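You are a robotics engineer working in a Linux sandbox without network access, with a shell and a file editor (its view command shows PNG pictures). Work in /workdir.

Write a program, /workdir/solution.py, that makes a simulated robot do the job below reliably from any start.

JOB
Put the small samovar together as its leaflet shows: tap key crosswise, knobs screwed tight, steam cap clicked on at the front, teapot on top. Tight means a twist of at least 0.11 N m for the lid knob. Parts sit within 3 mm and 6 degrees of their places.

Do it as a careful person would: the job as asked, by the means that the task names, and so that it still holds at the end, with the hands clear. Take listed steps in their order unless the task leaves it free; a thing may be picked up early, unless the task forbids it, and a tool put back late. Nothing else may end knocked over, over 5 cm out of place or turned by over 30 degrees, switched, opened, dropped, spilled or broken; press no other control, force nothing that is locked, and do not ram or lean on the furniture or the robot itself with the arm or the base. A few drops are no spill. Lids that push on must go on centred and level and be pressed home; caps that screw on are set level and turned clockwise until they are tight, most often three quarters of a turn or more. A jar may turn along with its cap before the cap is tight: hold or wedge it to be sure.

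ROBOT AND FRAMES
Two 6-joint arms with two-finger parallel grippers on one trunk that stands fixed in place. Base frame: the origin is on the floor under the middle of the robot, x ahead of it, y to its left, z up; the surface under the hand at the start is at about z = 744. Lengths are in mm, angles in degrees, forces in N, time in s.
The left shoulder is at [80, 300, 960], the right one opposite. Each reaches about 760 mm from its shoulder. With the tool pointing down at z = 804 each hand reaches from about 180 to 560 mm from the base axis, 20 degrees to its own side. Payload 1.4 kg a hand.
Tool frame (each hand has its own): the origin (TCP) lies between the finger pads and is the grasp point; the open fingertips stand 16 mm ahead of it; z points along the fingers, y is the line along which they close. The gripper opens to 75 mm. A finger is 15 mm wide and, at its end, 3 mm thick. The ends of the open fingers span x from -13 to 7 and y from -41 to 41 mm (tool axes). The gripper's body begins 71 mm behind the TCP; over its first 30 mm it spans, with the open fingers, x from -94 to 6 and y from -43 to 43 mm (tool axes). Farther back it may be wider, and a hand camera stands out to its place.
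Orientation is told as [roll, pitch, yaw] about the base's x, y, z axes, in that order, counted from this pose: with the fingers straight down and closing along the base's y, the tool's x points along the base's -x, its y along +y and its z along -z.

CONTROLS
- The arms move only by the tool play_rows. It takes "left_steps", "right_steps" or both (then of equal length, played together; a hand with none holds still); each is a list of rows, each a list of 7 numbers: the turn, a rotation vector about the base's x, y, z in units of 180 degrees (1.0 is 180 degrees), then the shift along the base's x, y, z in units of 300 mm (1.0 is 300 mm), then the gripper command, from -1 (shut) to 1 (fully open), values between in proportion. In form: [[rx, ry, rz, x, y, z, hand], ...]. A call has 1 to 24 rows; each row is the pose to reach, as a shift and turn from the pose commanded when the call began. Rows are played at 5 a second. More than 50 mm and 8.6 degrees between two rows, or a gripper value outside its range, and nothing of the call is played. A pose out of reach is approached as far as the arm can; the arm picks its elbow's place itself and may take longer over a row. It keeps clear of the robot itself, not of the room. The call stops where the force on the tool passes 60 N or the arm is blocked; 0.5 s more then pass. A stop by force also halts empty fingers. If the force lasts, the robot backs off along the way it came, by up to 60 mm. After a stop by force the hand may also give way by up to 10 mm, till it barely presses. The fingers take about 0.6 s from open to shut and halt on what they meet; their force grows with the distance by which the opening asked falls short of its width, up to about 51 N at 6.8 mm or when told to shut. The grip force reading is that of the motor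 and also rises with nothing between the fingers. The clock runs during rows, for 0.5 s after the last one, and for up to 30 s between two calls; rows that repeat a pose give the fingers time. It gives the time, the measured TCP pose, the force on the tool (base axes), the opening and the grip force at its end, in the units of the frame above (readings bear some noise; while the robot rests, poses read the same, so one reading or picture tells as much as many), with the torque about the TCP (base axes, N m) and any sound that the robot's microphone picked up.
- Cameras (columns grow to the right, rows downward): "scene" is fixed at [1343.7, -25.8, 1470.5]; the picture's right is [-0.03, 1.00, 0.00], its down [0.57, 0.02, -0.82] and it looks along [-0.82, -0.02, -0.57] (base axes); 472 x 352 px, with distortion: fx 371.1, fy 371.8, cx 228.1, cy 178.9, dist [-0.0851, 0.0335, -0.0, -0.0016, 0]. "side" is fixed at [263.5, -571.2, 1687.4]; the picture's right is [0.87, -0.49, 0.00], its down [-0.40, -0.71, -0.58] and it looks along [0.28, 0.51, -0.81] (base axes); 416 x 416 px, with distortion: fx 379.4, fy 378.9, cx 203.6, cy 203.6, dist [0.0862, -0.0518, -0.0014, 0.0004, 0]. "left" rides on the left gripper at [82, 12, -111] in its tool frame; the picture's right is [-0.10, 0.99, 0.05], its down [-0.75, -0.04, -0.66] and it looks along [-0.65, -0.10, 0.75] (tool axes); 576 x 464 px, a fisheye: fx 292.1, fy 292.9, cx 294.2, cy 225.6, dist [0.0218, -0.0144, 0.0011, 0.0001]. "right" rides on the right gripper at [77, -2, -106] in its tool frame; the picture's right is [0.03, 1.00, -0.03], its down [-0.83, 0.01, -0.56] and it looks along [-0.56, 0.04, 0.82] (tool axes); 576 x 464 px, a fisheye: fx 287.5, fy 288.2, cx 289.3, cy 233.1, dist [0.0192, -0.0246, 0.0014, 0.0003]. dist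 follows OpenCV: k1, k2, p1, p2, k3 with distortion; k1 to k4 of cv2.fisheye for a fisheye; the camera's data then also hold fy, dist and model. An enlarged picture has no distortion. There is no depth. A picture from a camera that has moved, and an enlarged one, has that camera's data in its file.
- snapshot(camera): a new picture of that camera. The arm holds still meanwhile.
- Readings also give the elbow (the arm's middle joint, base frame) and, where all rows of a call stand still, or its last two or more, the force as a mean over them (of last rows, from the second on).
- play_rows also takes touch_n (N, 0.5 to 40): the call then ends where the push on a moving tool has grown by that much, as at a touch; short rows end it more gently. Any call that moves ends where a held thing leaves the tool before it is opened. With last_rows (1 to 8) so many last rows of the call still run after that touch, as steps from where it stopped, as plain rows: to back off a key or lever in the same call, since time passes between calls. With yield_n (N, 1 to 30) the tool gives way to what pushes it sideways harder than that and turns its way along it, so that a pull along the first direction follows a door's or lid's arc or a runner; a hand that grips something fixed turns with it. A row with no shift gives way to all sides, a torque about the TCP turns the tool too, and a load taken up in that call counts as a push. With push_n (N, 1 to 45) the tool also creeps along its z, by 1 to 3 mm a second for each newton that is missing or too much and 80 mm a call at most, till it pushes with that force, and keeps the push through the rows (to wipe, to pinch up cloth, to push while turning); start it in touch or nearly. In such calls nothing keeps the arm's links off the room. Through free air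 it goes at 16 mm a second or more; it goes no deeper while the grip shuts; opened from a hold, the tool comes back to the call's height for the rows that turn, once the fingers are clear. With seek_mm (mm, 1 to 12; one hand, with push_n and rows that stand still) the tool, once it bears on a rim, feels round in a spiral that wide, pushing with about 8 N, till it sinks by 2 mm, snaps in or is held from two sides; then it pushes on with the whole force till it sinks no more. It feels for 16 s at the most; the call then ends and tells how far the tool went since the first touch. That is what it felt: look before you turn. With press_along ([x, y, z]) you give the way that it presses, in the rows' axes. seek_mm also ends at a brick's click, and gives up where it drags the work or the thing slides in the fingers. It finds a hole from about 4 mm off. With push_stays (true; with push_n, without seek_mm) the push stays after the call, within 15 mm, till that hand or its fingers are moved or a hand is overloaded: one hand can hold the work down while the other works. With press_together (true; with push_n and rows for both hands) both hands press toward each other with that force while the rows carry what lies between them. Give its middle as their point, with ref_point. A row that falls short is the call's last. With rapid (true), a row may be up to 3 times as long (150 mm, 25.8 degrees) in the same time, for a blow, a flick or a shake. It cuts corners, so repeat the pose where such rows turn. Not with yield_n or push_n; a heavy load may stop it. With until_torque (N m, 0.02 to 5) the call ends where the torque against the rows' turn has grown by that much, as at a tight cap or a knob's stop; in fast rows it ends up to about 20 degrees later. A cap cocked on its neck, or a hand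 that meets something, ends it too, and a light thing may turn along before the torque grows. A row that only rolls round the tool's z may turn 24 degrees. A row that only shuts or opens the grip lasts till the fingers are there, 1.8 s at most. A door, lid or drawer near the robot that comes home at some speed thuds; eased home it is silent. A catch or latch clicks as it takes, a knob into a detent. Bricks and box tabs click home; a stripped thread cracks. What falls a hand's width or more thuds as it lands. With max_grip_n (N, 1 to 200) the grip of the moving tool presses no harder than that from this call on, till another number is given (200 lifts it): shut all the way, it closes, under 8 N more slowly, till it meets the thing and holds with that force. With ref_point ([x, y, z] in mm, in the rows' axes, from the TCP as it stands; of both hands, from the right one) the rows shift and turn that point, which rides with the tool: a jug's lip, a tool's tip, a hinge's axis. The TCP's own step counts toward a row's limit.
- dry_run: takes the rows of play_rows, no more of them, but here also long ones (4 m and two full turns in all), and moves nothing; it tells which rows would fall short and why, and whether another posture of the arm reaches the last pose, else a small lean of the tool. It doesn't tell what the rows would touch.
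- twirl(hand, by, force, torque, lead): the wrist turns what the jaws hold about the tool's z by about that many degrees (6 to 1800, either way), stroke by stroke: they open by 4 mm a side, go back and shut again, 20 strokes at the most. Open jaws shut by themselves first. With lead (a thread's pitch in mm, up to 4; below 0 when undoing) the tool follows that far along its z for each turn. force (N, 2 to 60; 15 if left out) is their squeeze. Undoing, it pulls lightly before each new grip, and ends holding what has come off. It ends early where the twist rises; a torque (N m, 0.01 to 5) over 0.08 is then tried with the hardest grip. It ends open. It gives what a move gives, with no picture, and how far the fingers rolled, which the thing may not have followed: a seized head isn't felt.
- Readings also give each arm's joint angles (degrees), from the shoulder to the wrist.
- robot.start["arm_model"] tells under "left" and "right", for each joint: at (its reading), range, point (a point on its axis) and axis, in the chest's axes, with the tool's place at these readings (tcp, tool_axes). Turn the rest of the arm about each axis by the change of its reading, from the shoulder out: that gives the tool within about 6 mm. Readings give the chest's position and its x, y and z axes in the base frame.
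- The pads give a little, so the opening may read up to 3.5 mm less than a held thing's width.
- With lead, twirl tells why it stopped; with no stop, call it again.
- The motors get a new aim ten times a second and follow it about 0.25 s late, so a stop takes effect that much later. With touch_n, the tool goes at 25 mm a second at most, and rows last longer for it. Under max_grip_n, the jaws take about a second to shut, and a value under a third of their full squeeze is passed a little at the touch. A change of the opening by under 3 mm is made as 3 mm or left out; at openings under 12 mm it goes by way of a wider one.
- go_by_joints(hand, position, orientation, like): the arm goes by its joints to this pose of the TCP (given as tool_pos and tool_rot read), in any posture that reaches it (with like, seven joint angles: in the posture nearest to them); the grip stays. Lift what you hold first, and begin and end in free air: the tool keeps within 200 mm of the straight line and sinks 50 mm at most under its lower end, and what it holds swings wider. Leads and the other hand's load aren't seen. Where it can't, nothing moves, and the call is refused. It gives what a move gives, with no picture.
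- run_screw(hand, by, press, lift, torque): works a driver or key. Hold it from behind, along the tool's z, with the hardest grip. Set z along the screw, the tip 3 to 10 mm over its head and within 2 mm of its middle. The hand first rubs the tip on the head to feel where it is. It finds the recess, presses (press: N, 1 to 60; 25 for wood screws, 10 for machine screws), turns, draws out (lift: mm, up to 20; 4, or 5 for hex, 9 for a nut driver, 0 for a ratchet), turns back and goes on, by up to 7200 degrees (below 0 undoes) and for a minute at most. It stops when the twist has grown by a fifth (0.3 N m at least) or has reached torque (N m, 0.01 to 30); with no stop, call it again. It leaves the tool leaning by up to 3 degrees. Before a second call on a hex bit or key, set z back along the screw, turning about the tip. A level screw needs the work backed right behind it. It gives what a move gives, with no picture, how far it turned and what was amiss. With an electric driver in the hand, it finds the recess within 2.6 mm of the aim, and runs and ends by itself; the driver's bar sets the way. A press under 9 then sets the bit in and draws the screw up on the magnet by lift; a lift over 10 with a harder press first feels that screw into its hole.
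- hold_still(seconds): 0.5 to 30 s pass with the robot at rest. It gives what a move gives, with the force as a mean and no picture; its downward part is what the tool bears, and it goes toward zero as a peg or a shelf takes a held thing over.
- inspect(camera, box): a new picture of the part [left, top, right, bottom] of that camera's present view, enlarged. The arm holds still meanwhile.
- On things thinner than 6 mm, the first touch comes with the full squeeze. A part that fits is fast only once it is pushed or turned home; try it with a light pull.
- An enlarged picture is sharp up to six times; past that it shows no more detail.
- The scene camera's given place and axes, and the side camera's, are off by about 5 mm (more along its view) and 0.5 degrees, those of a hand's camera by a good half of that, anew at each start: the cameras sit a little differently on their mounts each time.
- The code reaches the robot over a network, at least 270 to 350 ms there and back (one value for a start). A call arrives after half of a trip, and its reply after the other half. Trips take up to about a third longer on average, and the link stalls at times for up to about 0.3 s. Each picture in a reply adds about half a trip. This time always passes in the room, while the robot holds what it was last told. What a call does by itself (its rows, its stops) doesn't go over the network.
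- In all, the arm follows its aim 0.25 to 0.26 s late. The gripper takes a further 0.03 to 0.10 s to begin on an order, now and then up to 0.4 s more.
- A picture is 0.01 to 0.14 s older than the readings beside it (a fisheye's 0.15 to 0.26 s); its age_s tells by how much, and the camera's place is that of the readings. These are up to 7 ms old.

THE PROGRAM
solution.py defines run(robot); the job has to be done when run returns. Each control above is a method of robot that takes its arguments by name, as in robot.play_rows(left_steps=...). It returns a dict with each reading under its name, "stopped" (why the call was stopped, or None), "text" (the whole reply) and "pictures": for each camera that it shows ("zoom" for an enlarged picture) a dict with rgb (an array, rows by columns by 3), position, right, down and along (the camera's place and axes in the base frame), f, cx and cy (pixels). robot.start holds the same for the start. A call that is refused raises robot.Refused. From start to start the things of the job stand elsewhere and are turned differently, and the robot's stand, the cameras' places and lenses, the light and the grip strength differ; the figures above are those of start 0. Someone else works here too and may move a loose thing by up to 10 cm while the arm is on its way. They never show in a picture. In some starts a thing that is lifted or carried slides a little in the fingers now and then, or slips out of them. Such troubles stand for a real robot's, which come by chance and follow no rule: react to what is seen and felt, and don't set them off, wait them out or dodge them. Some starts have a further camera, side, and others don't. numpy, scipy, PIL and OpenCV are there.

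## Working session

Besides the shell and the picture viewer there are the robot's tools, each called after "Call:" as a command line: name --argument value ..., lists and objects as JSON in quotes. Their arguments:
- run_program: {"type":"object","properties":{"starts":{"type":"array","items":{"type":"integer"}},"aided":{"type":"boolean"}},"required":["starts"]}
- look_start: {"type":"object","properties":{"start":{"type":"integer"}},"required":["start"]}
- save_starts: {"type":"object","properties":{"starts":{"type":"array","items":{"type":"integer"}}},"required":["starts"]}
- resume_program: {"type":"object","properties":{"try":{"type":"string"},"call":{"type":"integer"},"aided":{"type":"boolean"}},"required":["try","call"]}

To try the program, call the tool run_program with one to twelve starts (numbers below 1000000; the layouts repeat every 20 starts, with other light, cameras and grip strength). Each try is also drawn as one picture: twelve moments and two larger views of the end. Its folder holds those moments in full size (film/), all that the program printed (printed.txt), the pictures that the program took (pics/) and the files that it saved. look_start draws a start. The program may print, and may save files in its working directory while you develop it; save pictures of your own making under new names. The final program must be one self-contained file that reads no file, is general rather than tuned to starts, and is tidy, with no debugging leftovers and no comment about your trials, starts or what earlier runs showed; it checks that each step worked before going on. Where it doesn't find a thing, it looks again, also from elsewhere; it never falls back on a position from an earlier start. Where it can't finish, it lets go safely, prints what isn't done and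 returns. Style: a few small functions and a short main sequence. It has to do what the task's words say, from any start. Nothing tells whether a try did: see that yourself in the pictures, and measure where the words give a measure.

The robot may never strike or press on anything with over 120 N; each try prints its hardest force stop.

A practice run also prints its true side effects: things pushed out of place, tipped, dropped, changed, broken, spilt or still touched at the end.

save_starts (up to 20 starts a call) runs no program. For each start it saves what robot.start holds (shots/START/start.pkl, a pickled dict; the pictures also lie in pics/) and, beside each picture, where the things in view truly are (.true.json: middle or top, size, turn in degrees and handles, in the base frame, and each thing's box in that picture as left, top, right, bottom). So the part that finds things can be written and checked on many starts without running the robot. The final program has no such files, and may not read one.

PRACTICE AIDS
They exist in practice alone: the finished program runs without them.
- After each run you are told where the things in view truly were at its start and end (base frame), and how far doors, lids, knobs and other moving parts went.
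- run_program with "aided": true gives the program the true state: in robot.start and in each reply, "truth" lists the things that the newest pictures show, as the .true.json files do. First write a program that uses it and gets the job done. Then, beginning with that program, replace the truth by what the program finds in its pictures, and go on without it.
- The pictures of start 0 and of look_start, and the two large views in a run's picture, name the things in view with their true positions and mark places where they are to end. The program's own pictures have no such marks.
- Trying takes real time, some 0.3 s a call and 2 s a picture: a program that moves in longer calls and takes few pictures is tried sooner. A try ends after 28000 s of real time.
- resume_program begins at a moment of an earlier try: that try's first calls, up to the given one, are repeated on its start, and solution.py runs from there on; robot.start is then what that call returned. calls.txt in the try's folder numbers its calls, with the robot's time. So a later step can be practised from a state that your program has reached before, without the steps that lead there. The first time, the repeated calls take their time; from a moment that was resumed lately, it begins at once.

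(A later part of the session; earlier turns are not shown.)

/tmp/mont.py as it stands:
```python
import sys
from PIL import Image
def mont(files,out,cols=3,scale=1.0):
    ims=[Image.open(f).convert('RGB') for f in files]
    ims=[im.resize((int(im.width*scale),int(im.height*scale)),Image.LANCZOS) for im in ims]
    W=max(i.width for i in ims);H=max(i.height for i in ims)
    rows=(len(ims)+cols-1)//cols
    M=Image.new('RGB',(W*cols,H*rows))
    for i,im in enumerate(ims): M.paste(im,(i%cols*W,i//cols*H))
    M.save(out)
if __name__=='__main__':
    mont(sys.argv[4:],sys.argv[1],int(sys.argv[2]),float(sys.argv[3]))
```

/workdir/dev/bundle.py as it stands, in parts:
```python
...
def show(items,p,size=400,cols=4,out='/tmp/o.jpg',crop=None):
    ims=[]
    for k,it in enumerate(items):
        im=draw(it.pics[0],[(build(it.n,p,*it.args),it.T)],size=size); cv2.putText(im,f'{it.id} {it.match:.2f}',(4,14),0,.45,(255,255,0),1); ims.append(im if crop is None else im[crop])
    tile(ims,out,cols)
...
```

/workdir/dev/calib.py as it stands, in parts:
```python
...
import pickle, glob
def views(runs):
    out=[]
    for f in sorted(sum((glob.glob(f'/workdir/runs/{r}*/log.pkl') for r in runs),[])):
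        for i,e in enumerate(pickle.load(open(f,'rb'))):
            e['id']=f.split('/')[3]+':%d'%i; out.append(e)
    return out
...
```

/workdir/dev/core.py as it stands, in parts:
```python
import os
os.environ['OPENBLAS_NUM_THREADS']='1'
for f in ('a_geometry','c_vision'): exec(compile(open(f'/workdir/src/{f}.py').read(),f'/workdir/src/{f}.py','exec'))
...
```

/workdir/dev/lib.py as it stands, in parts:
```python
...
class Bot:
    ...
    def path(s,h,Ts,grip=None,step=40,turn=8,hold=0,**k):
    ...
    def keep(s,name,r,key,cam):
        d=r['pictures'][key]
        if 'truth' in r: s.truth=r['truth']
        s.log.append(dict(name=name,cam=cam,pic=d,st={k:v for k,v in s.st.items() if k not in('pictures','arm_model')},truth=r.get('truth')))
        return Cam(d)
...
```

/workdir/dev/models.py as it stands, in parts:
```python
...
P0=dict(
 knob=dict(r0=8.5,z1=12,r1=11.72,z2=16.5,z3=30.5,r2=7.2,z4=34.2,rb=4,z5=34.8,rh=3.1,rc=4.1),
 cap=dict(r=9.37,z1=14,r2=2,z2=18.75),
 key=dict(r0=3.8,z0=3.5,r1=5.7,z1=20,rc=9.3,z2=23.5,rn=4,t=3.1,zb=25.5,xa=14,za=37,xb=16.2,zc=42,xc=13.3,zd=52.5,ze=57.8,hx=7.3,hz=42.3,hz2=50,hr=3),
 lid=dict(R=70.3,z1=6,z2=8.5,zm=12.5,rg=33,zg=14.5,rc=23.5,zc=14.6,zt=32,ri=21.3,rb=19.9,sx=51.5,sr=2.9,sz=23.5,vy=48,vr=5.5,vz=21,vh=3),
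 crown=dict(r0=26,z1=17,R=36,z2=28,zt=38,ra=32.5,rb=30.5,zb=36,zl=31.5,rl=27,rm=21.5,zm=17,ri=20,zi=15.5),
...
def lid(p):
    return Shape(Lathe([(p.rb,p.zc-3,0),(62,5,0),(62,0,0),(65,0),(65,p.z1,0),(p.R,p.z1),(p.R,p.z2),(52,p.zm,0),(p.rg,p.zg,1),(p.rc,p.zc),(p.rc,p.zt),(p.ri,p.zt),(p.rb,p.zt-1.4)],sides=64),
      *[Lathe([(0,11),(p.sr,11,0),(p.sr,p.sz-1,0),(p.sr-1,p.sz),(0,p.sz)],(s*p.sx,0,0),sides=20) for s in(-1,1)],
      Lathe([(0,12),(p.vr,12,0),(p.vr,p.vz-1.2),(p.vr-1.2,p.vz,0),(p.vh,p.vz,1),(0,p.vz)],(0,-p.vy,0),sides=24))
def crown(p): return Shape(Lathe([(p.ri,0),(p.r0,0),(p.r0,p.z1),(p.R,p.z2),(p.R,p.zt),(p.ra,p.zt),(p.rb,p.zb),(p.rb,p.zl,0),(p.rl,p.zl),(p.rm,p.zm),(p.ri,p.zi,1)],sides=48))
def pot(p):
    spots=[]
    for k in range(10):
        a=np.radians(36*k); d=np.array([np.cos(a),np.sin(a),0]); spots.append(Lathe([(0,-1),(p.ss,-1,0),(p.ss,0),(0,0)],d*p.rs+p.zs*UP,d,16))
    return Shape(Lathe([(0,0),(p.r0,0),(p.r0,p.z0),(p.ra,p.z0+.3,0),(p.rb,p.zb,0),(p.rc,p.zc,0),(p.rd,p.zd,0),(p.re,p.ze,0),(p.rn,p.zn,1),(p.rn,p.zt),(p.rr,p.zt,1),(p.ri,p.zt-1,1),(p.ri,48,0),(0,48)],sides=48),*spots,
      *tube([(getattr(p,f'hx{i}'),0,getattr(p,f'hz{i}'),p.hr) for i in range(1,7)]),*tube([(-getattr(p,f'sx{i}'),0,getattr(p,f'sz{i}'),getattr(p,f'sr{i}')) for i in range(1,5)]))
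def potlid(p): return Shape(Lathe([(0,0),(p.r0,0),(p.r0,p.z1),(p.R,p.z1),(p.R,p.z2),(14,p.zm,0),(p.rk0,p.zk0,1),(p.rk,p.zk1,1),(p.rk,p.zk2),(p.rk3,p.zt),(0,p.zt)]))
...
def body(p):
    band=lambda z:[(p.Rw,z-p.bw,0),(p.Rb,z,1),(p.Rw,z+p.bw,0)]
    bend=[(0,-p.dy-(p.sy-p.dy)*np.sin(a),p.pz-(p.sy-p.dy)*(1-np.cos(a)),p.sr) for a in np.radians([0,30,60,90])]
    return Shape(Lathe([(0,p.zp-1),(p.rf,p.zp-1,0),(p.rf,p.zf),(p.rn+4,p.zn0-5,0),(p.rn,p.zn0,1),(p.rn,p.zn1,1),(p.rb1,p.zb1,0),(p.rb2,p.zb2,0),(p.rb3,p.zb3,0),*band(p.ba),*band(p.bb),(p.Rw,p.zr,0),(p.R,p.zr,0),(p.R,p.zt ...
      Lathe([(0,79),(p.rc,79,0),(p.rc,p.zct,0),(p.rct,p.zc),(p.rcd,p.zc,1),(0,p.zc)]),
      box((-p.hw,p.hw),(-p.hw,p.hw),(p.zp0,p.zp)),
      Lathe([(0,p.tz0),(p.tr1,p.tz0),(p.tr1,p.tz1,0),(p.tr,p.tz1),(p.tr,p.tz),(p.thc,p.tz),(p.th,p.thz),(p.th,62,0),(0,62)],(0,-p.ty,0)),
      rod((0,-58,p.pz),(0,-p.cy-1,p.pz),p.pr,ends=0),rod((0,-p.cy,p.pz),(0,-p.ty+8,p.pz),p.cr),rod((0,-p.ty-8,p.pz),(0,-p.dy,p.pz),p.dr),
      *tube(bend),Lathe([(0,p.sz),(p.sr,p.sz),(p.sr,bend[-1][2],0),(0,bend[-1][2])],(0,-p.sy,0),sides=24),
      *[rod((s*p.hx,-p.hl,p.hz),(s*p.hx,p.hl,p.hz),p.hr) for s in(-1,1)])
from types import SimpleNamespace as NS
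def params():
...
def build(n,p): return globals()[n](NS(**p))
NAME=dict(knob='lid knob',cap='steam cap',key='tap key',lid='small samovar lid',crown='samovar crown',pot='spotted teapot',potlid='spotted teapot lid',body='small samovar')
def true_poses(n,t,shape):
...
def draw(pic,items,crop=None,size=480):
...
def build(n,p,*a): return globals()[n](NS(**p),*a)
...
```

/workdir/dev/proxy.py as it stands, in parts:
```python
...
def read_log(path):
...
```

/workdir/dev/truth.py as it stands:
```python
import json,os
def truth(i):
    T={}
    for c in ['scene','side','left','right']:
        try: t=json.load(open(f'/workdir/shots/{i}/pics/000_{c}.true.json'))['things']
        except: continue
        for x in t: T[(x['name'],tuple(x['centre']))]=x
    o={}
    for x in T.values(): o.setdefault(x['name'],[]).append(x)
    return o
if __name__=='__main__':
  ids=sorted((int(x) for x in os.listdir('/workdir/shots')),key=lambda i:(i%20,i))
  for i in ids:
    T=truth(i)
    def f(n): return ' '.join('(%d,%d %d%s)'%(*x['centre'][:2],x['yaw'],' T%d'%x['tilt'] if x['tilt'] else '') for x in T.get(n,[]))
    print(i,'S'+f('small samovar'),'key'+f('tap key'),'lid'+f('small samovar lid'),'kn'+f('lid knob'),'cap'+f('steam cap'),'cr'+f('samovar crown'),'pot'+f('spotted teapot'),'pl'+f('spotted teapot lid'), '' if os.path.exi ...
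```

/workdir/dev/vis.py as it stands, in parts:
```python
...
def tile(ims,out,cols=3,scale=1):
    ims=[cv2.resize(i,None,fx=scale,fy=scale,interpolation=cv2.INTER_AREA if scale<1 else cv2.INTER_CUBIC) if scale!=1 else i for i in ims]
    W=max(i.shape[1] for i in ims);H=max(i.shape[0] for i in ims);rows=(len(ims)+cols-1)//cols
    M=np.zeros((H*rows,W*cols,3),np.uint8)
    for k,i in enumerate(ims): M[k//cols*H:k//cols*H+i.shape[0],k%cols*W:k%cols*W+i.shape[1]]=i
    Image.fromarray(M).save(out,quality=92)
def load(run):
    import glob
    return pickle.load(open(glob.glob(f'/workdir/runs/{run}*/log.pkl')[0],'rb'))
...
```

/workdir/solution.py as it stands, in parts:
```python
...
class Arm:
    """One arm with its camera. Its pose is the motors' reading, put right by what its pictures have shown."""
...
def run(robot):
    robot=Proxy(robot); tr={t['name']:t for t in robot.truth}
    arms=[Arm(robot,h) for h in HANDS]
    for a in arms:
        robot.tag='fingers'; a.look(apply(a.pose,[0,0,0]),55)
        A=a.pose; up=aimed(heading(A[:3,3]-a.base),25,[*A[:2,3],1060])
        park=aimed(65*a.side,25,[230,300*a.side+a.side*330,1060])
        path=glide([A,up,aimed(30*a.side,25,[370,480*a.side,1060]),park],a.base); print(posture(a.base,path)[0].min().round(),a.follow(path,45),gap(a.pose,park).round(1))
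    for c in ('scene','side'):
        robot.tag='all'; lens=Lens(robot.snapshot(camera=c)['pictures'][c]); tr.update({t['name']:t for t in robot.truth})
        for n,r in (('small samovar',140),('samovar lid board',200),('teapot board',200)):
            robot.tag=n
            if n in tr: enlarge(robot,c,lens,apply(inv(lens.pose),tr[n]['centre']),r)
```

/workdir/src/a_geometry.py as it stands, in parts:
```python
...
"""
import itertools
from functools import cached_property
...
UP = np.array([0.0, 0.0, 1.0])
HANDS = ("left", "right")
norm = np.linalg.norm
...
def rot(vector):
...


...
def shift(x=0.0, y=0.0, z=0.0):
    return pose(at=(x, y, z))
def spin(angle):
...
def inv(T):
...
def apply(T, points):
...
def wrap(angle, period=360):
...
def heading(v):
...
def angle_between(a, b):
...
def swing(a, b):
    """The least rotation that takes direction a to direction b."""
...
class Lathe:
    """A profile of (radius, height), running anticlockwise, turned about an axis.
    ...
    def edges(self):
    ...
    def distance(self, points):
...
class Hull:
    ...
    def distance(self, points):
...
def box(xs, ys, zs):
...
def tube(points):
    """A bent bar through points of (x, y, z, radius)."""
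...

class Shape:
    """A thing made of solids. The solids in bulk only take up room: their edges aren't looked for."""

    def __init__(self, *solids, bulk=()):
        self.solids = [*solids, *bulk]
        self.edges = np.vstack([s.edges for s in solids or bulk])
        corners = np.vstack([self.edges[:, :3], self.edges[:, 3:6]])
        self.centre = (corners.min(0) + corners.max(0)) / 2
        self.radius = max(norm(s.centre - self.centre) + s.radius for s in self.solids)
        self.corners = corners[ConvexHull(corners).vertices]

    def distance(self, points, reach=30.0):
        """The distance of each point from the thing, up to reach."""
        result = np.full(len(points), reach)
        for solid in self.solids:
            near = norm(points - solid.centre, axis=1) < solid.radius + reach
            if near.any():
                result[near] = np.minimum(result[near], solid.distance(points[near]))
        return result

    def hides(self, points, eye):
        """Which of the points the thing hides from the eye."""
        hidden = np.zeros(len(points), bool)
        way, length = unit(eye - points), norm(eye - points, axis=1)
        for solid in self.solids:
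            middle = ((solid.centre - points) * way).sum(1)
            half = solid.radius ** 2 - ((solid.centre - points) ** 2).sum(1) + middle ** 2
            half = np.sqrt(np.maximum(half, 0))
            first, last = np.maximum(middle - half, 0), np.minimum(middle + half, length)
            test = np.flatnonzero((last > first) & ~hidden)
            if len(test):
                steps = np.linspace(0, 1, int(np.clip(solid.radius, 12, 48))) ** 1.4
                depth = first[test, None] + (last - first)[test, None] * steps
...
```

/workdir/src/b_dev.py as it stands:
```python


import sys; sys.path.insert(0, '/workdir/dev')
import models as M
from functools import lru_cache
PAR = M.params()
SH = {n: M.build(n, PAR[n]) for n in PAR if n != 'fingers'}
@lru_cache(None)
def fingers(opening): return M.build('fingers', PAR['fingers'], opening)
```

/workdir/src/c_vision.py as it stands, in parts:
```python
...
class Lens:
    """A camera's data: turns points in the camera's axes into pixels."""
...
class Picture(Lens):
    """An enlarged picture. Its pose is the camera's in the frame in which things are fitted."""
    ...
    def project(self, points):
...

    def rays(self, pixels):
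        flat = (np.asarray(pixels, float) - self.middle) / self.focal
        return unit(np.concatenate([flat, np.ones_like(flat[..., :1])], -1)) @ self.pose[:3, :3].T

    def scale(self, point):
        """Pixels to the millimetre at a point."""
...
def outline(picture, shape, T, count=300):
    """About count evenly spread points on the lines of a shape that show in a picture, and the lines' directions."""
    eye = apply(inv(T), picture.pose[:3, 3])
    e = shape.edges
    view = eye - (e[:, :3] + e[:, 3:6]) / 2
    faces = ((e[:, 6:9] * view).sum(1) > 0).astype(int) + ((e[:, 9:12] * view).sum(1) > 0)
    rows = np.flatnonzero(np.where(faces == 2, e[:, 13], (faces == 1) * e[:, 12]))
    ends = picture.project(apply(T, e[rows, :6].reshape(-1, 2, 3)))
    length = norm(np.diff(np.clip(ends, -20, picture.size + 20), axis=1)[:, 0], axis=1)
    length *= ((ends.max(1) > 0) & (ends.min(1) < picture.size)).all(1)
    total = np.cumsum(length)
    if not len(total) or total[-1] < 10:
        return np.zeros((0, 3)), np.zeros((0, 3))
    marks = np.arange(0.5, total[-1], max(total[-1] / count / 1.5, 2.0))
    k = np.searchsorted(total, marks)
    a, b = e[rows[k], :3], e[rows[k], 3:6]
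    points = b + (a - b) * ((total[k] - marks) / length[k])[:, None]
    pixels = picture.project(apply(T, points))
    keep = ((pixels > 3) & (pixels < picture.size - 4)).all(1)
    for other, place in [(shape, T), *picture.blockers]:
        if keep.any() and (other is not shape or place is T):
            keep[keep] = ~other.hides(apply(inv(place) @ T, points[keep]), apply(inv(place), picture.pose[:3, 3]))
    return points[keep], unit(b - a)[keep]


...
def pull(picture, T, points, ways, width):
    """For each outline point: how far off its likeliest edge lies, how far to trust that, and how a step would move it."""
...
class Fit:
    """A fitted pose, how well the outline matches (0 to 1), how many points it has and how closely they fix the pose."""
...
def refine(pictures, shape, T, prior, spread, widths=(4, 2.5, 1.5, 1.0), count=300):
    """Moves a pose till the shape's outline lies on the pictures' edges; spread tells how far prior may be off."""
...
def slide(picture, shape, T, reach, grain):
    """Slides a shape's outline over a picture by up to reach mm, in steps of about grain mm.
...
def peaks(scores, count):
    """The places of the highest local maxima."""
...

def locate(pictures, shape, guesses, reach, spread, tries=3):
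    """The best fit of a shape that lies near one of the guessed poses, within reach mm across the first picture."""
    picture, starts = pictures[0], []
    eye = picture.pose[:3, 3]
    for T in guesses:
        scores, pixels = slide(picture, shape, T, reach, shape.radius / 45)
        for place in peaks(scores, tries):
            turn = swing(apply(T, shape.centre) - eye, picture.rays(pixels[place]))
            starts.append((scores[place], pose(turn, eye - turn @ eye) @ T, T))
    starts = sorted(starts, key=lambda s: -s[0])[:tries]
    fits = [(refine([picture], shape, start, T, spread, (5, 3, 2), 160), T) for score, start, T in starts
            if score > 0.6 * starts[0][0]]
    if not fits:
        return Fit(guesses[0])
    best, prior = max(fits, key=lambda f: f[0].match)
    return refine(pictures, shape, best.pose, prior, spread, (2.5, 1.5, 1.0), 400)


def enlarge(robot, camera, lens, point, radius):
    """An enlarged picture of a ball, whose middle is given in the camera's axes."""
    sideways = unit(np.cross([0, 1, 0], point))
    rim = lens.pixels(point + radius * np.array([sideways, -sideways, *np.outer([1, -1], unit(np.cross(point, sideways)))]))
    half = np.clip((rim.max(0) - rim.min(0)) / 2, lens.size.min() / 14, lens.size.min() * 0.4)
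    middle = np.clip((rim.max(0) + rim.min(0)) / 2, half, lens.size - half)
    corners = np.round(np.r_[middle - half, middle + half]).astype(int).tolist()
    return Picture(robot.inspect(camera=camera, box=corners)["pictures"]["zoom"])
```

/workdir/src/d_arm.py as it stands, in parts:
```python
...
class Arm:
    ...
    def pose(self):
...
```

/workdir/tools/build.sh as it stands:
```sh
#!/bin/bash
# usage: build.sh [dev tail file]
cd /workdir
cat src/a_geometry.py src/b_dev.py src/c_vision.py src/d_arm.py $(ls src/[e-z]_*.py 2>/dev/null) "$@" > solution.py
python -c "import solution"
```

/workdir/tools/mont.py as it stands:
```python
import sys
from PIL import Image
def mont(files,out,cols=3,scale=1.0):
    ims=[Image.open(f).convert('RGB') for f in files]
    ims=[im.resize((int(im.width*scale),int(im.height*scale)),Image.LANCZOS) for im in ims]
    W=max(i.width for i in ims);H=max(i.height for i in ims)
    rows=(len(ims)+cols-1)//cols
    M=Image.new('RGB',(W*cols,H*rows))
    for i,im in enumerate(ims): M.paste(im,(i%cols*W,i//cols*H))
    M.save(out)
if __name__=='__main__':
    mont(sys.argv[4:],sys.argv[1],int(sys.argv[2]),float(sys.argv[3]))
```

```bash
cd /workdir; python - <<'E'
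s=open('dev/calib.py').read()
s=s.replace("def views(runs):\n    out=[]\n","""from proxy import read_log
def views(runs):
    out=[]
    for f in sorted(sum((glob.glob(f'/workdir/runs/{r}*/log.pks') for r in runs),[])):
        for e in read_log(f):
            if 'pic' in e: e['id']=f.split('/')[3]+':%d'%e['n']; out.append(e)
""")
open('dev/calib.py','w').write(s)
E
cat > /tmp/g2.py <<'E'
import sys; sys.path.insert(0,'/workdir/dev')
from bundle import *
from truth import truth
ims=[]
for e in views(['010']):
    if e['cam']=='scene' and 'board' in e['name']:
        i=int(e['id'].split('start')[1].split(':')[0]); T=truth(i).get(e['name'])
        if not T or i not in (1,3,9,17): continue
        t=T[0]; pic=Picture(e['pic']); F=pose(rot(t['yaw']*UP),[*t['centre'][:2],t['foot_top_z'][0]+9])
        X,Y=np.meshgrid(np.arange(-130,130,.6),np.arange(160,-160,-.6)); uv=pic.project(apply(F,np.dstack([X,Y,0*X]))).astype(np.float32)
        im=cv2.remap(pic.rgb,uv,None,cv2.INTER_CUBIC)
        for x in range(-100,101,50):
            for y in range(-150,151,50): cv2.circle(im,(int((x+130)/.6),int((160-y)/.6)),2,(255,0,0),-1)
        ims.append(im)
tile(ims[0::2]+ims[1::2],'/tmp/o.jpg',4,.85)
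E
python /tmp/g2.py
```

```text
(no output)
```

View /tmp/o.jpg

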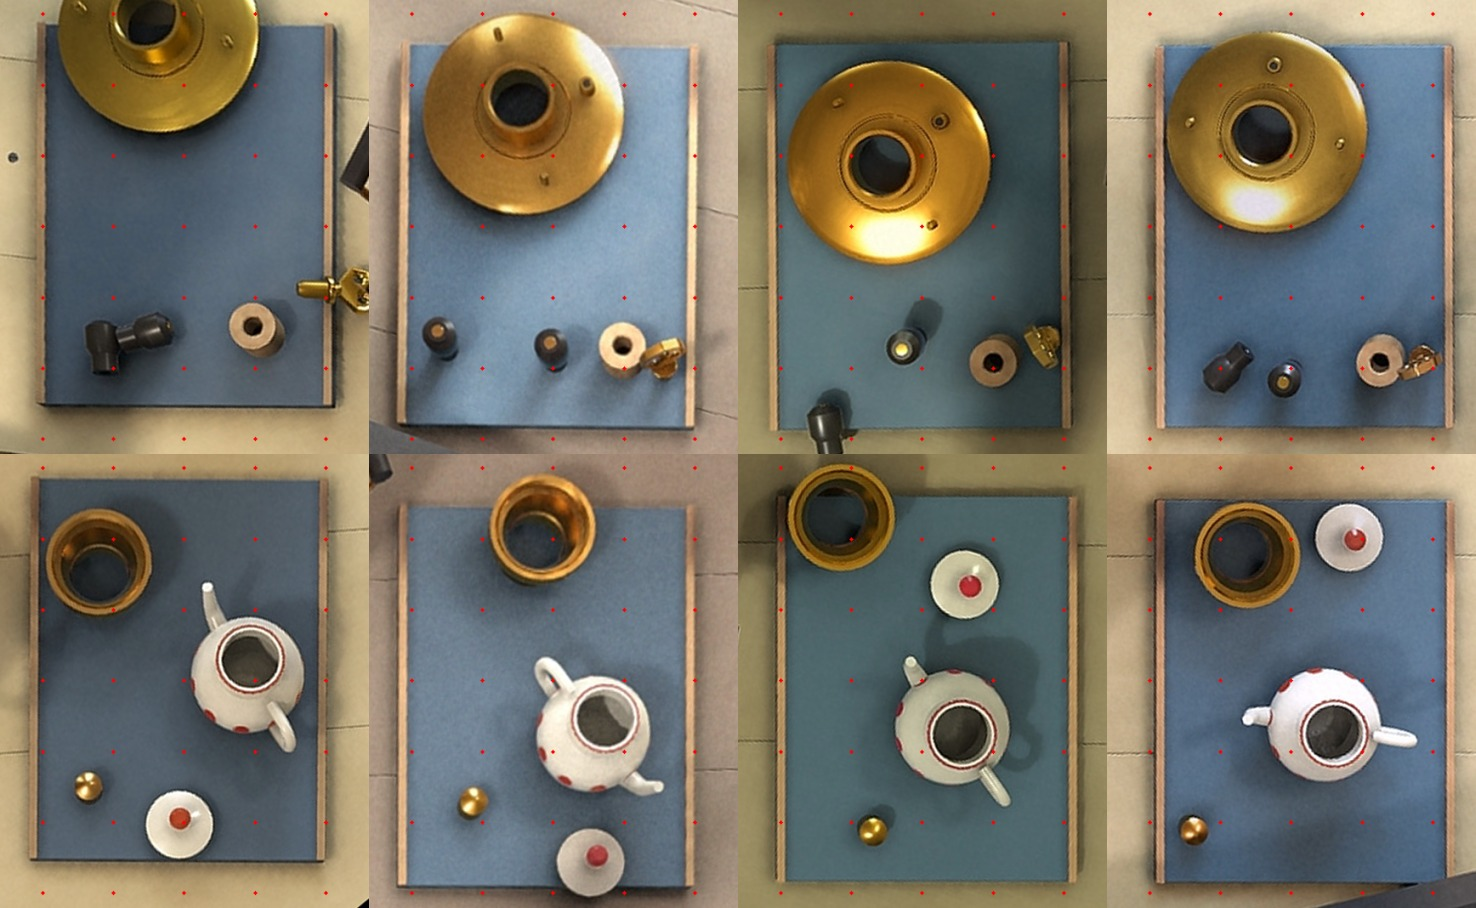

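```bash
cd /workdir; python - <<'E'
s=open('src/a_geometry.py').read()
a=s.index("class Shape:"); b=s.index("    def distance(self, points, reach")
s=s[:a]+'''class Shape:
    """A thing made of solids.

    Its marks are the solids that show how an otherwise round thing is turned. Its bulk only takes up room.
    """

    def __init__(self, *solids, marks=(), bulk=()):
        self.solids = [*solids, *marks, *bulk]
        self.edges = np.vstack([s.edges for s in (*solids, *marks)])
        self.core = Shape(*solids) if marks else self
        self.marks = Shape(*marks, bulk=solids) if marks else None
        corners = np.vstack([self.edges[:, :3], self.edges[:, 3:6]])
        self.centre = (corners.min(0) + corners.max(0)) / 2
        self.corners = corners[ConvexHull(corners).vertices]
        self.radius = norm(self.corners - self.centre, axis=1).max()

    @cached_property
    def balls(self):
        """Rows of (x, y, z, radius) that fill the thing."""
        step = self.radius / 4.5
        grid = self.centre + step * np.array(list(itertools.product(range(-5, 6), repeat=3)))
        depth = self.distance(grid)
        return np.c_[grid, 0.6 * step - np.maximum(depth, 0)][depth < 0.55 * step]

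'''+s[b:]
open('src/a_geometry.py','w').write(s)

s=open('src/c_vision.py').read()
a=s.index("def locate("); b=s.index("def enlarge(")
s=s[:a]+'''def best_turn(picture, shape, T, turns):
    """Turns a pose about its own axis, within a range, till the shape's marks lie on the picture's edges."""
    def score(turn):
        points, ways = outline(picture, shape.marks, T @ spin(turn), 70)
        return pull(picture, T @ spin(turn), points, ways, 2.5)[1].sum() / (len(points) + 10) if len(points) else 0

    step = np.degrees(4 / picture.scale(T[:3, 3]) / shape.radius)
    return T @ spin(max(np.arange(-turns, turns, np.clip(step, 0.8, 3)), key=score))


def candidates(picture, shape, guesses, reach, level):
    """Poses near the guessed ones at which the outline may lie, each with its guess, the likeliest first.

    With level, they keep the guesses' heights; else their distances from the camera.
    """
    found, eye = [], picture.pose[:3, 3]
    for T in guesses:
        scores, pixels = slide(picture, shape, T, reach, shape.radius / 40)
        line = apply(T, shape.centre) - eye
        for place in peaks(scores, 3):
            ray = picture.rays(pixels[place])
            turn = swing(line, ray)
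            change = shift(*(ray * line[2] / ray[2] - line)) if level else pose(turn, eye - turn @ eye)
            found.append((scores[place], change @ T, change @ T if level else T))
    found.sort(key=lambda f: -f[0])
    return [(start, guess) for score, start, guess in found if score > 0.5 * found[0][0]]


def locate(pictures, shape, starts, spread, turns=0):
    """The best fit of a shape from some candidates; spread gives how far a guess may be off."""
    fits = [(refine(pictures[:1], shape.core if turns > 30 else shape, start, guess, spread(guess), (5, 3, 2), 160), guess)
            for start, guess in starts]
    if not fits:
        return Fit(np.eye(4))
    best, guess = max(fits, key=lambda f: f[0].match * f[0].points / (f[0].points + 10))
    T = best_turn(pictures[0], shape, best.pose, turns) if shape.marks and turns else best.pose
    guess = guess @ inv(best.pose) @ T
    return refine(pictures, shape, T, guess, spread(guess), (3, 2, 1.5, 1.0), 400)


'''+s[b:]
s=s.replace('''    def rays(self, pixels):
        flat = (np.asarray(pixels, float) - self.middle) / self.focal
''','''    def rays(self, pixels):
        flat = (np.asarray(pixels, float) - self.middle) / self.focal
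''')
s=s.replace("for other, place in [(shape, T), *picture.blockers]:\n        if keep.any() and (other is not shape or place is T):","for other, place in [(shape, T), *picture.blockers]:\n        if keep.any():")
open('src/c_vision.py','w').write(s)

s=open('dev/models.py').read()
s=s.replace("""sides=64),
      *[Lathe([(0,11),(p.sr""","""sides=64),
      marks=[*[Lathe([(0,11),(p.sr""").replace("(0,-p.vy,0),sides=24))","(0,-p.vy,0),sides=24)])")
s=s.replace("sides=48),*spots,\n      *tube(","sides=48),marks=[*spots,\n      *tube(").replace("for i in range(1,5)]))","for i in range(1,5)])])")
s=s.replace("      box((-p.hw,p.hw)","      marks=[box((-p.hw,p.hw)").replace("(s*p.hx,p.hl,p.hz),p.hr) for s in(-1,1)])\nfrom","(s*p.hx,p.hl,p.hz),p.hr) for s in(-1,1)]])\nfrom")
s+='''
P0['board']=dict(X=105,Y=135,w=6,rx=51,ry=-89,R=16.4,rc=7.5,rb=6.3)
def board(p,ring=0):
    S=[box((-p.X,p.X),(-p.Y,p.Y),(0,9)),*[box((s*p.X,s*(p.X-p.w)),(-p.Y,p.Y),(8,12)) for s in(-1,1)]]
    if ring: S.append(Lathe([(p.rb,8,0),(p.R,8,0),(p.R,30),(p.rc,30),(p.rb,28.8)],(p.rx,p.ry,0),sides=32))
    return Shape(*S)
'''
open('dev/models.py','w').write(s)
E
cat >> src/b_dev.py <<'E'
BODY, KEY, LID, KNOB, CAP, CROWN, POT, POT_LID, BOARD = (SH[n] for n in 'body key lid knob cap crown pot potlid board'.split())
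RING_BOARD = M.build('board', PAR['board'], 1)
E
cat > src/e_world.py <<'E'


# ---------------------------------------------------------------- things and where they are

BOARD_TOP = 9.0
TINTS = {"brass": lambda r, g, b: b < 0.62 * r,
         "dark": lambda r, g, b: g < 125 and b > 0.55 * r,
         "white": lambda r, g, b: g > 85 and 0.55 * r < b < 1.3 * r,
         "blue": lambda r, g, b: b > 0.9 * r}


class Thing:
    """A thing on the table.

    period: the turn after which it looks the same, 0 if it is round; tilts: the ways it may lie; home: where to look
    first; grips: (height on its axis, width, turns about the axis) at which it may be taken; parent and seat: its place
    in the finished samovar; depth: how far it sinks into that place.
    """

    def __init__(self, name, shape, tint, period=0, tilts=(0,), home=None, grips=(), parent=None, seat=None, depth=0.0):
        self.name, self.shape, self.tint, self.period, self.tilts, self.home = name, shape, tint, period, tilts, home
        self.grips, self.parent, self.seat, self.depth = grips, parent, seat, depth
        self.pose, self.seated = None, False

    @property
    def centre(self):
        return apply(self.pose, self.shape.centre)

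    @property
    def goal(self):
        return self.parent.pose @ self.seat

    def resting(self, tilt, turn, place):
        """Its pose when it lies on a surface with its middle over a place."""
        R = rot(turn * UP) @ rot([tilt, 0, 0])
        middle = R @ self.shape.core.centre
        return pose(R, place - np.r_[middle[:2], (self.shape.corners @ R[2]).min() * (tilt > 0)])


class Bench:
    """The robot, the table's height and all things on the table."""

    def __init__(self, robot):
        self.robot, self.level = robot, 744.0
        self.arms = [Arm(robot, hand) for hand in HANDS]
        self.fixed = {name: Lens(data) for name, data in robot.start["pictures"].items() if name not in HANDS}
        round_about = np.arange(0, 360, 10)
        self.body = Thing("samovar", BODY, "brass", 360)
        left, right = self.boards = [Thing("lid board", RING_BOARD, "blue", 360), Thing("teapot board", BOARD, "blue", 180)]
        self.key = Thing("tap key", KEY, "brass", 180, (0, 100), left, [(45, 6, (90, 270)), (43, 33, (0, 180))],
                         self.body, shift(0, -102.3, 65.3), 20)
        self.lid = Thing("lid", LID, "brass", 360, (0,), left, [(25.5, 49, round_about)], self.body, shift(z=145.5), 54)
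        self.knobs = [Thing(f"lid knob {k + 1}", KNOB, "dark", 0, (0, 90), left, [(24, 22.6, round_about)],
                            self.lid, shift(x, 0, 13), 10) for k, x in enumerate((-52, 52))]
        self.cap = Thing("steam cap", CAP, "brass", 0, (0, 90), right, [(11.5, 18.7, round_about)],
                         self.lid, shift(0, -48, 13), 8)
        self.crown = Thing("crown", CROWN, "brass", 0, (0,), right, [(36, 72, round_about)], self.lid, shift(z=31), 23)
        self.pot = Thing("teapot", POT, "white", 360, (0,), right, [(59, 46, round_about)], self.crown, shift(z=31), 7)
        self.pot_lid = Thing("teapot lid", POT_LID, "white", 0, (0, 127), right, [(26, 14.8, round_about)],
                             self.pot, shift(z=53), 7)
        self.parts = [self.key, self.lid, *self.knobs, self.cap, self.crown, self.pot, self.pot_lid]

    def standing(self, but=()):
        """The things whose places are known and that no hand holds."""
        return [t for t in (self.body, *self.boards, *self.parts)
                if t.pose is not None and t not in but and all(t is not arm.held for arm in self.arms)]

    def floor(self, point):
        """The height of the board or table under a point."""
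        on_board = any((abs(apply(inv(b.pose), [*point[:2], self.level])[:2]) < [105, 135]).all()
                       for b in self.boards if b.pose is not None)
        return self.level + BOARD_TOP * on_board

    def update(self, thing, T):
        """Notes a thing's new pose; the parts that sit on it go along."""
        for part in self.parts:
            if part.seated and part.parent is thing:
                self.update(part, T @ inv(thing.pose) @ part.pose)
        thing.pose = T

    def blocked(self, picture, thing):
        """The picture, told which other things may hide this one."""
        view = copy.copy(picture)
        view.blockers = picture.blockers + [(t.shape, t.pose) for t in self.standing([thing, *self.boards])]
        view.blockers += [(arm.held.shape, arm.pose @ arm.hold) for arm in self.arms if arm.held not in (None, thing)]
        return view


def tint_fits(picture, thing, T):
    """Whether the picture has the thing's colour where the thing would show."""
    points = outline(picture, thing.shape.core, T, 60)[0]
    if len(points) < 10:
        return False
    pixels = picture.project(apply(T, points))
    inside = np.vstack([pixels + share * (pixels.mean(0) - pixels) for share in (0.15, 0.3)]).astype(int)
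    return TINTS[thing.tint](*np.median(picture.rgb[inside[:, 1], inside[:, 0]], axis=0))


def lying_spread(T, height=3.0):
    """How far the pose of a thing that rests on the table may be from one that was guessed."""
    return [30, 30, height, 2, 2, 30] if T[2, 2] > 0.99 else [30, 30, 6, 12, 12, 20]


def search(bench, picture, thing, middle, reach):
    """The best fit of a thing that rests, in any of its ways, within reach of a point of the table."""
    picture, shape = bench.blocked(picture, thing), thing.shape
    cell = max(0.14 * norm(picture.pose[:3, 3] - middle), shape.radius)
    count = int(np.ceil(2 * reach / cell))
    steps = (np.arange(count) - (count - 1) / 2) * 2 * reach / count
    places = [middle + [x, y, 0] for x in steps for y in steps]
    places = [np.r_[p[:2], bench.floor(p) if thing.grips else bench.level] for p in places]
    others = bench.standing([thing, *bench.boards])
    best = Fit(np.eye(4))
    for tilt in thing.tilts:
        period = 360 if tilt else 0 if shape.marks else thing.period
        turns = np.arange(0, period or 1, 15 if thing.grips else 5)
        guesses = [thing.resting(tilt, turn, place) for place in places for turn in turns]
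        starts = candidates(picture, shape.core, guesses, 1.2 * reach / count, level=True)
        starts = (s for s in starts[:150] if tint_fits(picture, thing, s[0]) and all(
            t.shape.distance(apply(inv(t.pose) @ s[0], [shape.centre]))[0] > 4 for t in others))
        fit = locate([picture], shape, list(itertools.islice(starts, 6)),
                     lambda T: lying_spread(T, 12 if thing is bench.body else 4), 180)
        best = max(best, fit, key=lambda f: f.match)
    return best
E
sed -i 's/^import itertools$/import copy\nimport itertools/' src/a_geometry.py
cat > dev/t_find.py <<'E'
import sys; sys.path.insert(0,'/workdir/dev'); sys.path.insert(0,'/workdir')
import os; os.environ['OPENBLAS_NUM_THREADS']='1'
import solution as S, numpy as np, time, glob, pickle
from proxy import read_log
from truth import truth
from models import draw, tile_ if False else draw
E
cat > dev/t_find.py <<'E'
import os; os.environ['OPENBLAS_NUM_THREADS']='1'
import sys; sys.path.insert(0,'/workdir/dev'); sys.path.insert(0,'/workdir')
import solution as S, numpy as np, time, glob, pickle
from proxy import read_log
from truth import truth
class Fake:
    def __init__(s,i): s.start=pickle.load(open(f'/workdir/shots/{i}/start.pkl','rb'))
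    def snapshot(s,camera): return s.start
TN={'samovar':'small samovar','lid board':'samovar lid board','lid':'small samovar lid','crown':'samovar crown','teapot':'spotted teapot','teapot lid':'spotted teapot lid','lid knob 1':'lid knob','lid knob 2':'lid knob'}
def err(T,thing,pose,off):
    L=T.get(TN.get(thing.name,thing.name))
    if not L: return None
    c=S.apply(pose,thing.shape.centre)-off; t=min(L,key=lambda t:S.norm(t['centre']-c))
    return c-t['centre'], S.wrap(S.heading(pose[:,0])-t['yaw'],thing.period) if thing.period and t['tilt']<5 else 0, S.angle_between(pose[:3,2],S.UP)-t['tilt']
if __name__=='__main__':
  for f in sorted(glob.glob('/workdir/runs/010_*/log.pks'))[int(sys.argv[1])::2]:
    i=int(f.split('start')[1].split('/')[0]); L=read_log(f); T=truth(i)
    for cam in sys.argv[2:]:
        b=S.Bench(Fake(i)); P={e['name']:S.Picture(e['pic']) for e in L if e['cam']==cam and 'pic' in e}; o=f'{i} {cam} '; off=np.zeros(3); t0=time.time()
        for th in [b.body,*b.boards,b.lid,b.pot,b.crown,b.pot_lid,*b.knobs,b.key,b.cap]:
            n=TN.get((th.home or th).name,(th.home or th).name)
            if n not in P or n not in T: continue
            mid=np.r_[T[n][0]['centre'][:2],b.level]
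            fit=S.search(b,P[n],th,mid,170 if th.grips else 40); e=err(T,th,fit.pose,off)
            if e is None: continue
            if th is b.body: off=e[0]; b.level=fit.pose[2,3]; e=(0*off,*e[1:])
            bad=S.norm(e[0])>9 or abs(e[1])>5 or abs(e[2])>12
            o+=f"{th.name[-5:].replace(' ','')}:{fit.match:.2f}"+(f"!({S.norm(e[0]):.0f},{e[1]:.0f},{e[2]:.0f})" if bad else '')+' '
            if fit.match>.2: th.pose=fit.pose
        print(o,'%.0fs'%(time.time()-t0),flush=True)
E
tools/build.sh && (python dev/t_find.py 0 scene > /tmp/a.txt 2>&1 & python dev/t_find.py 1 scene > /tmp/b.txt 2>&1; wait; cat /tmp/a.txt /tmp/b.txt)
```

```text
0 scene movar:0.54 board:0.53!(10,-0,1) board:0.42 lid:0.60 eapot:0.45 crown:0.65 tlid:0.52 nob1:0.58 nob2:0.51 pkey:0.44!(169,-54,100) mcap:0.72  6s
12 scene movar:0.60 board:0.68 eapot:0.44 crown:0.55 tlid:0.63!(15,0,1) mcap:0.64  2s
17 scene movar:0.61 board:0.62 board:0.64 lid:0.54 eapot:0.49 crown:0.50 tlid:0.71 nob1:0.45 nob2:0.44 pkey:0.69!(262,-4,102) mcap:0.72  7s
2 scene movar:0.65 board:0.51!(8,-180,0) board:0.69 lid:0.62 eapot:0.53 crown:0.51 tlid:0.70 nob1:0.42 nob2:0.39 pkey:0.29 mcap:0.72!(147,0,87)  5s
4 scene movar:0.62 board:0.70 board:0.45 lid:0.62 eapot:0.18!(108,-176,0) crown:0.58 tlid:0.80 nob1:0.56 nob2:0.48 pkey:0.32 mcap:0.48!(15,0,0)  5s
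8 scene movar:0.66 board:0.48 board:0.75 lid:0.64 eapot:0.22!(119,19,0) crown:0.61 tlid:0.42!(23,0,128) nob1:0.48 nob2:0.31!(162,0,0) pkey:0.38 mcap:0.60!(15,0,0)  5s
1 scene movar:0.62 board:0.40 board:0.68 lid:0.52 eapot:0.54 crown:0.54 tlid:0.82 nob1:0.48!(14,0,-2) nob2:0.45!(14,0,0) pkey:0.36!(6,0,-22) mcap:0.65!(14,0,0)  5s
14 scene movar:0.63 board:0.46!(11,-0,1) board:0.68 lid:0.62 eapot:0.19!(143,75,1) crown:0.60 tlid:0.85 nob1:0.48 nob2:0.51 pkey:0.40 mcap:0.72  4s
18 scene movar:0.65 board:0.47!(50,0,2) board:0.59 lid:0.51 eapot:0.52 crown:0.56 tlid:0.74 nob1:0.44 nob2:0.33!(108,0,90) pkey:0.41 mcap:0.47!(161,0,91)  5s
3 scene movar:0.71 board:0.29 board:0.66 lid:0.65 eapot:0.17!(99,128,0) crown:0.60!(11,0,1) tlid:0.84 nob1:0.59 nob2:0.26!(126,0,86) pkey:0.43!(15,0,0) mcap:0.64  5s
6 scene movar:0.62 board:0.64 board:0.51 lid:0.59 eapot:0.49 crown:0.56 tlid:0.70 nob1:0.50 nob2:0.44 pkey:0.42!(211,-18,1) mcap:0.61  5s
9 scene movar:0.64 board:0.58 board:0.53 lid:0.62 eapot:0.51 crown:0.62 tlid:0.81 nob1:0.51 nob2:0.50 pkey:0.42 mcap:0.64!(217,0,91)  5s
```

```bash
cd /workdir; python - <<'E'
s=open('dev/t_find.py').read()
s=s.replace("            if fit.match>.2: th.pose=fit.pose\n","""            if bad:
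                from models import draw
                pic=b.blocked(P[n],th); im=draw(pic,[(th.shape,fit.pose)],size=708); S.cv2.putText(im,f'{i} {th.name} {fit.match:.2f} {e[0].round()}',(4,20),0,.7,(255,0,0),2)
                S.cv2.imwrite(f'/tmp/bad/{i}_{cam}_{th.name.replace(" ","")}.png',im[...,::-1])
            if fit.match>.2: th.pose=fit.pose
""")
open('dev/t_find.py','w').write(s)
E
rm -rf /tmp/bad; mkdir /tmp/bad; (python dev/t_find.py 0 scene > /tmp/a.txt 2>&1 & python dev/t_find.py 1 scene > /tmp/b.txt 2>&1; wait); cd /tmp/bad; python /workdir/tools/mont.py /tmp/o.jpg 4 0.62 0_*key* 17_*key* 2_*cap* 4_*teapot.png 8_*knob2* 1_*knob1* 18_*lidboard* 18_*knob2* 3_*key* 6_*key* 9_*cap* 14_*teapot.png
```

```text
(no output)
```

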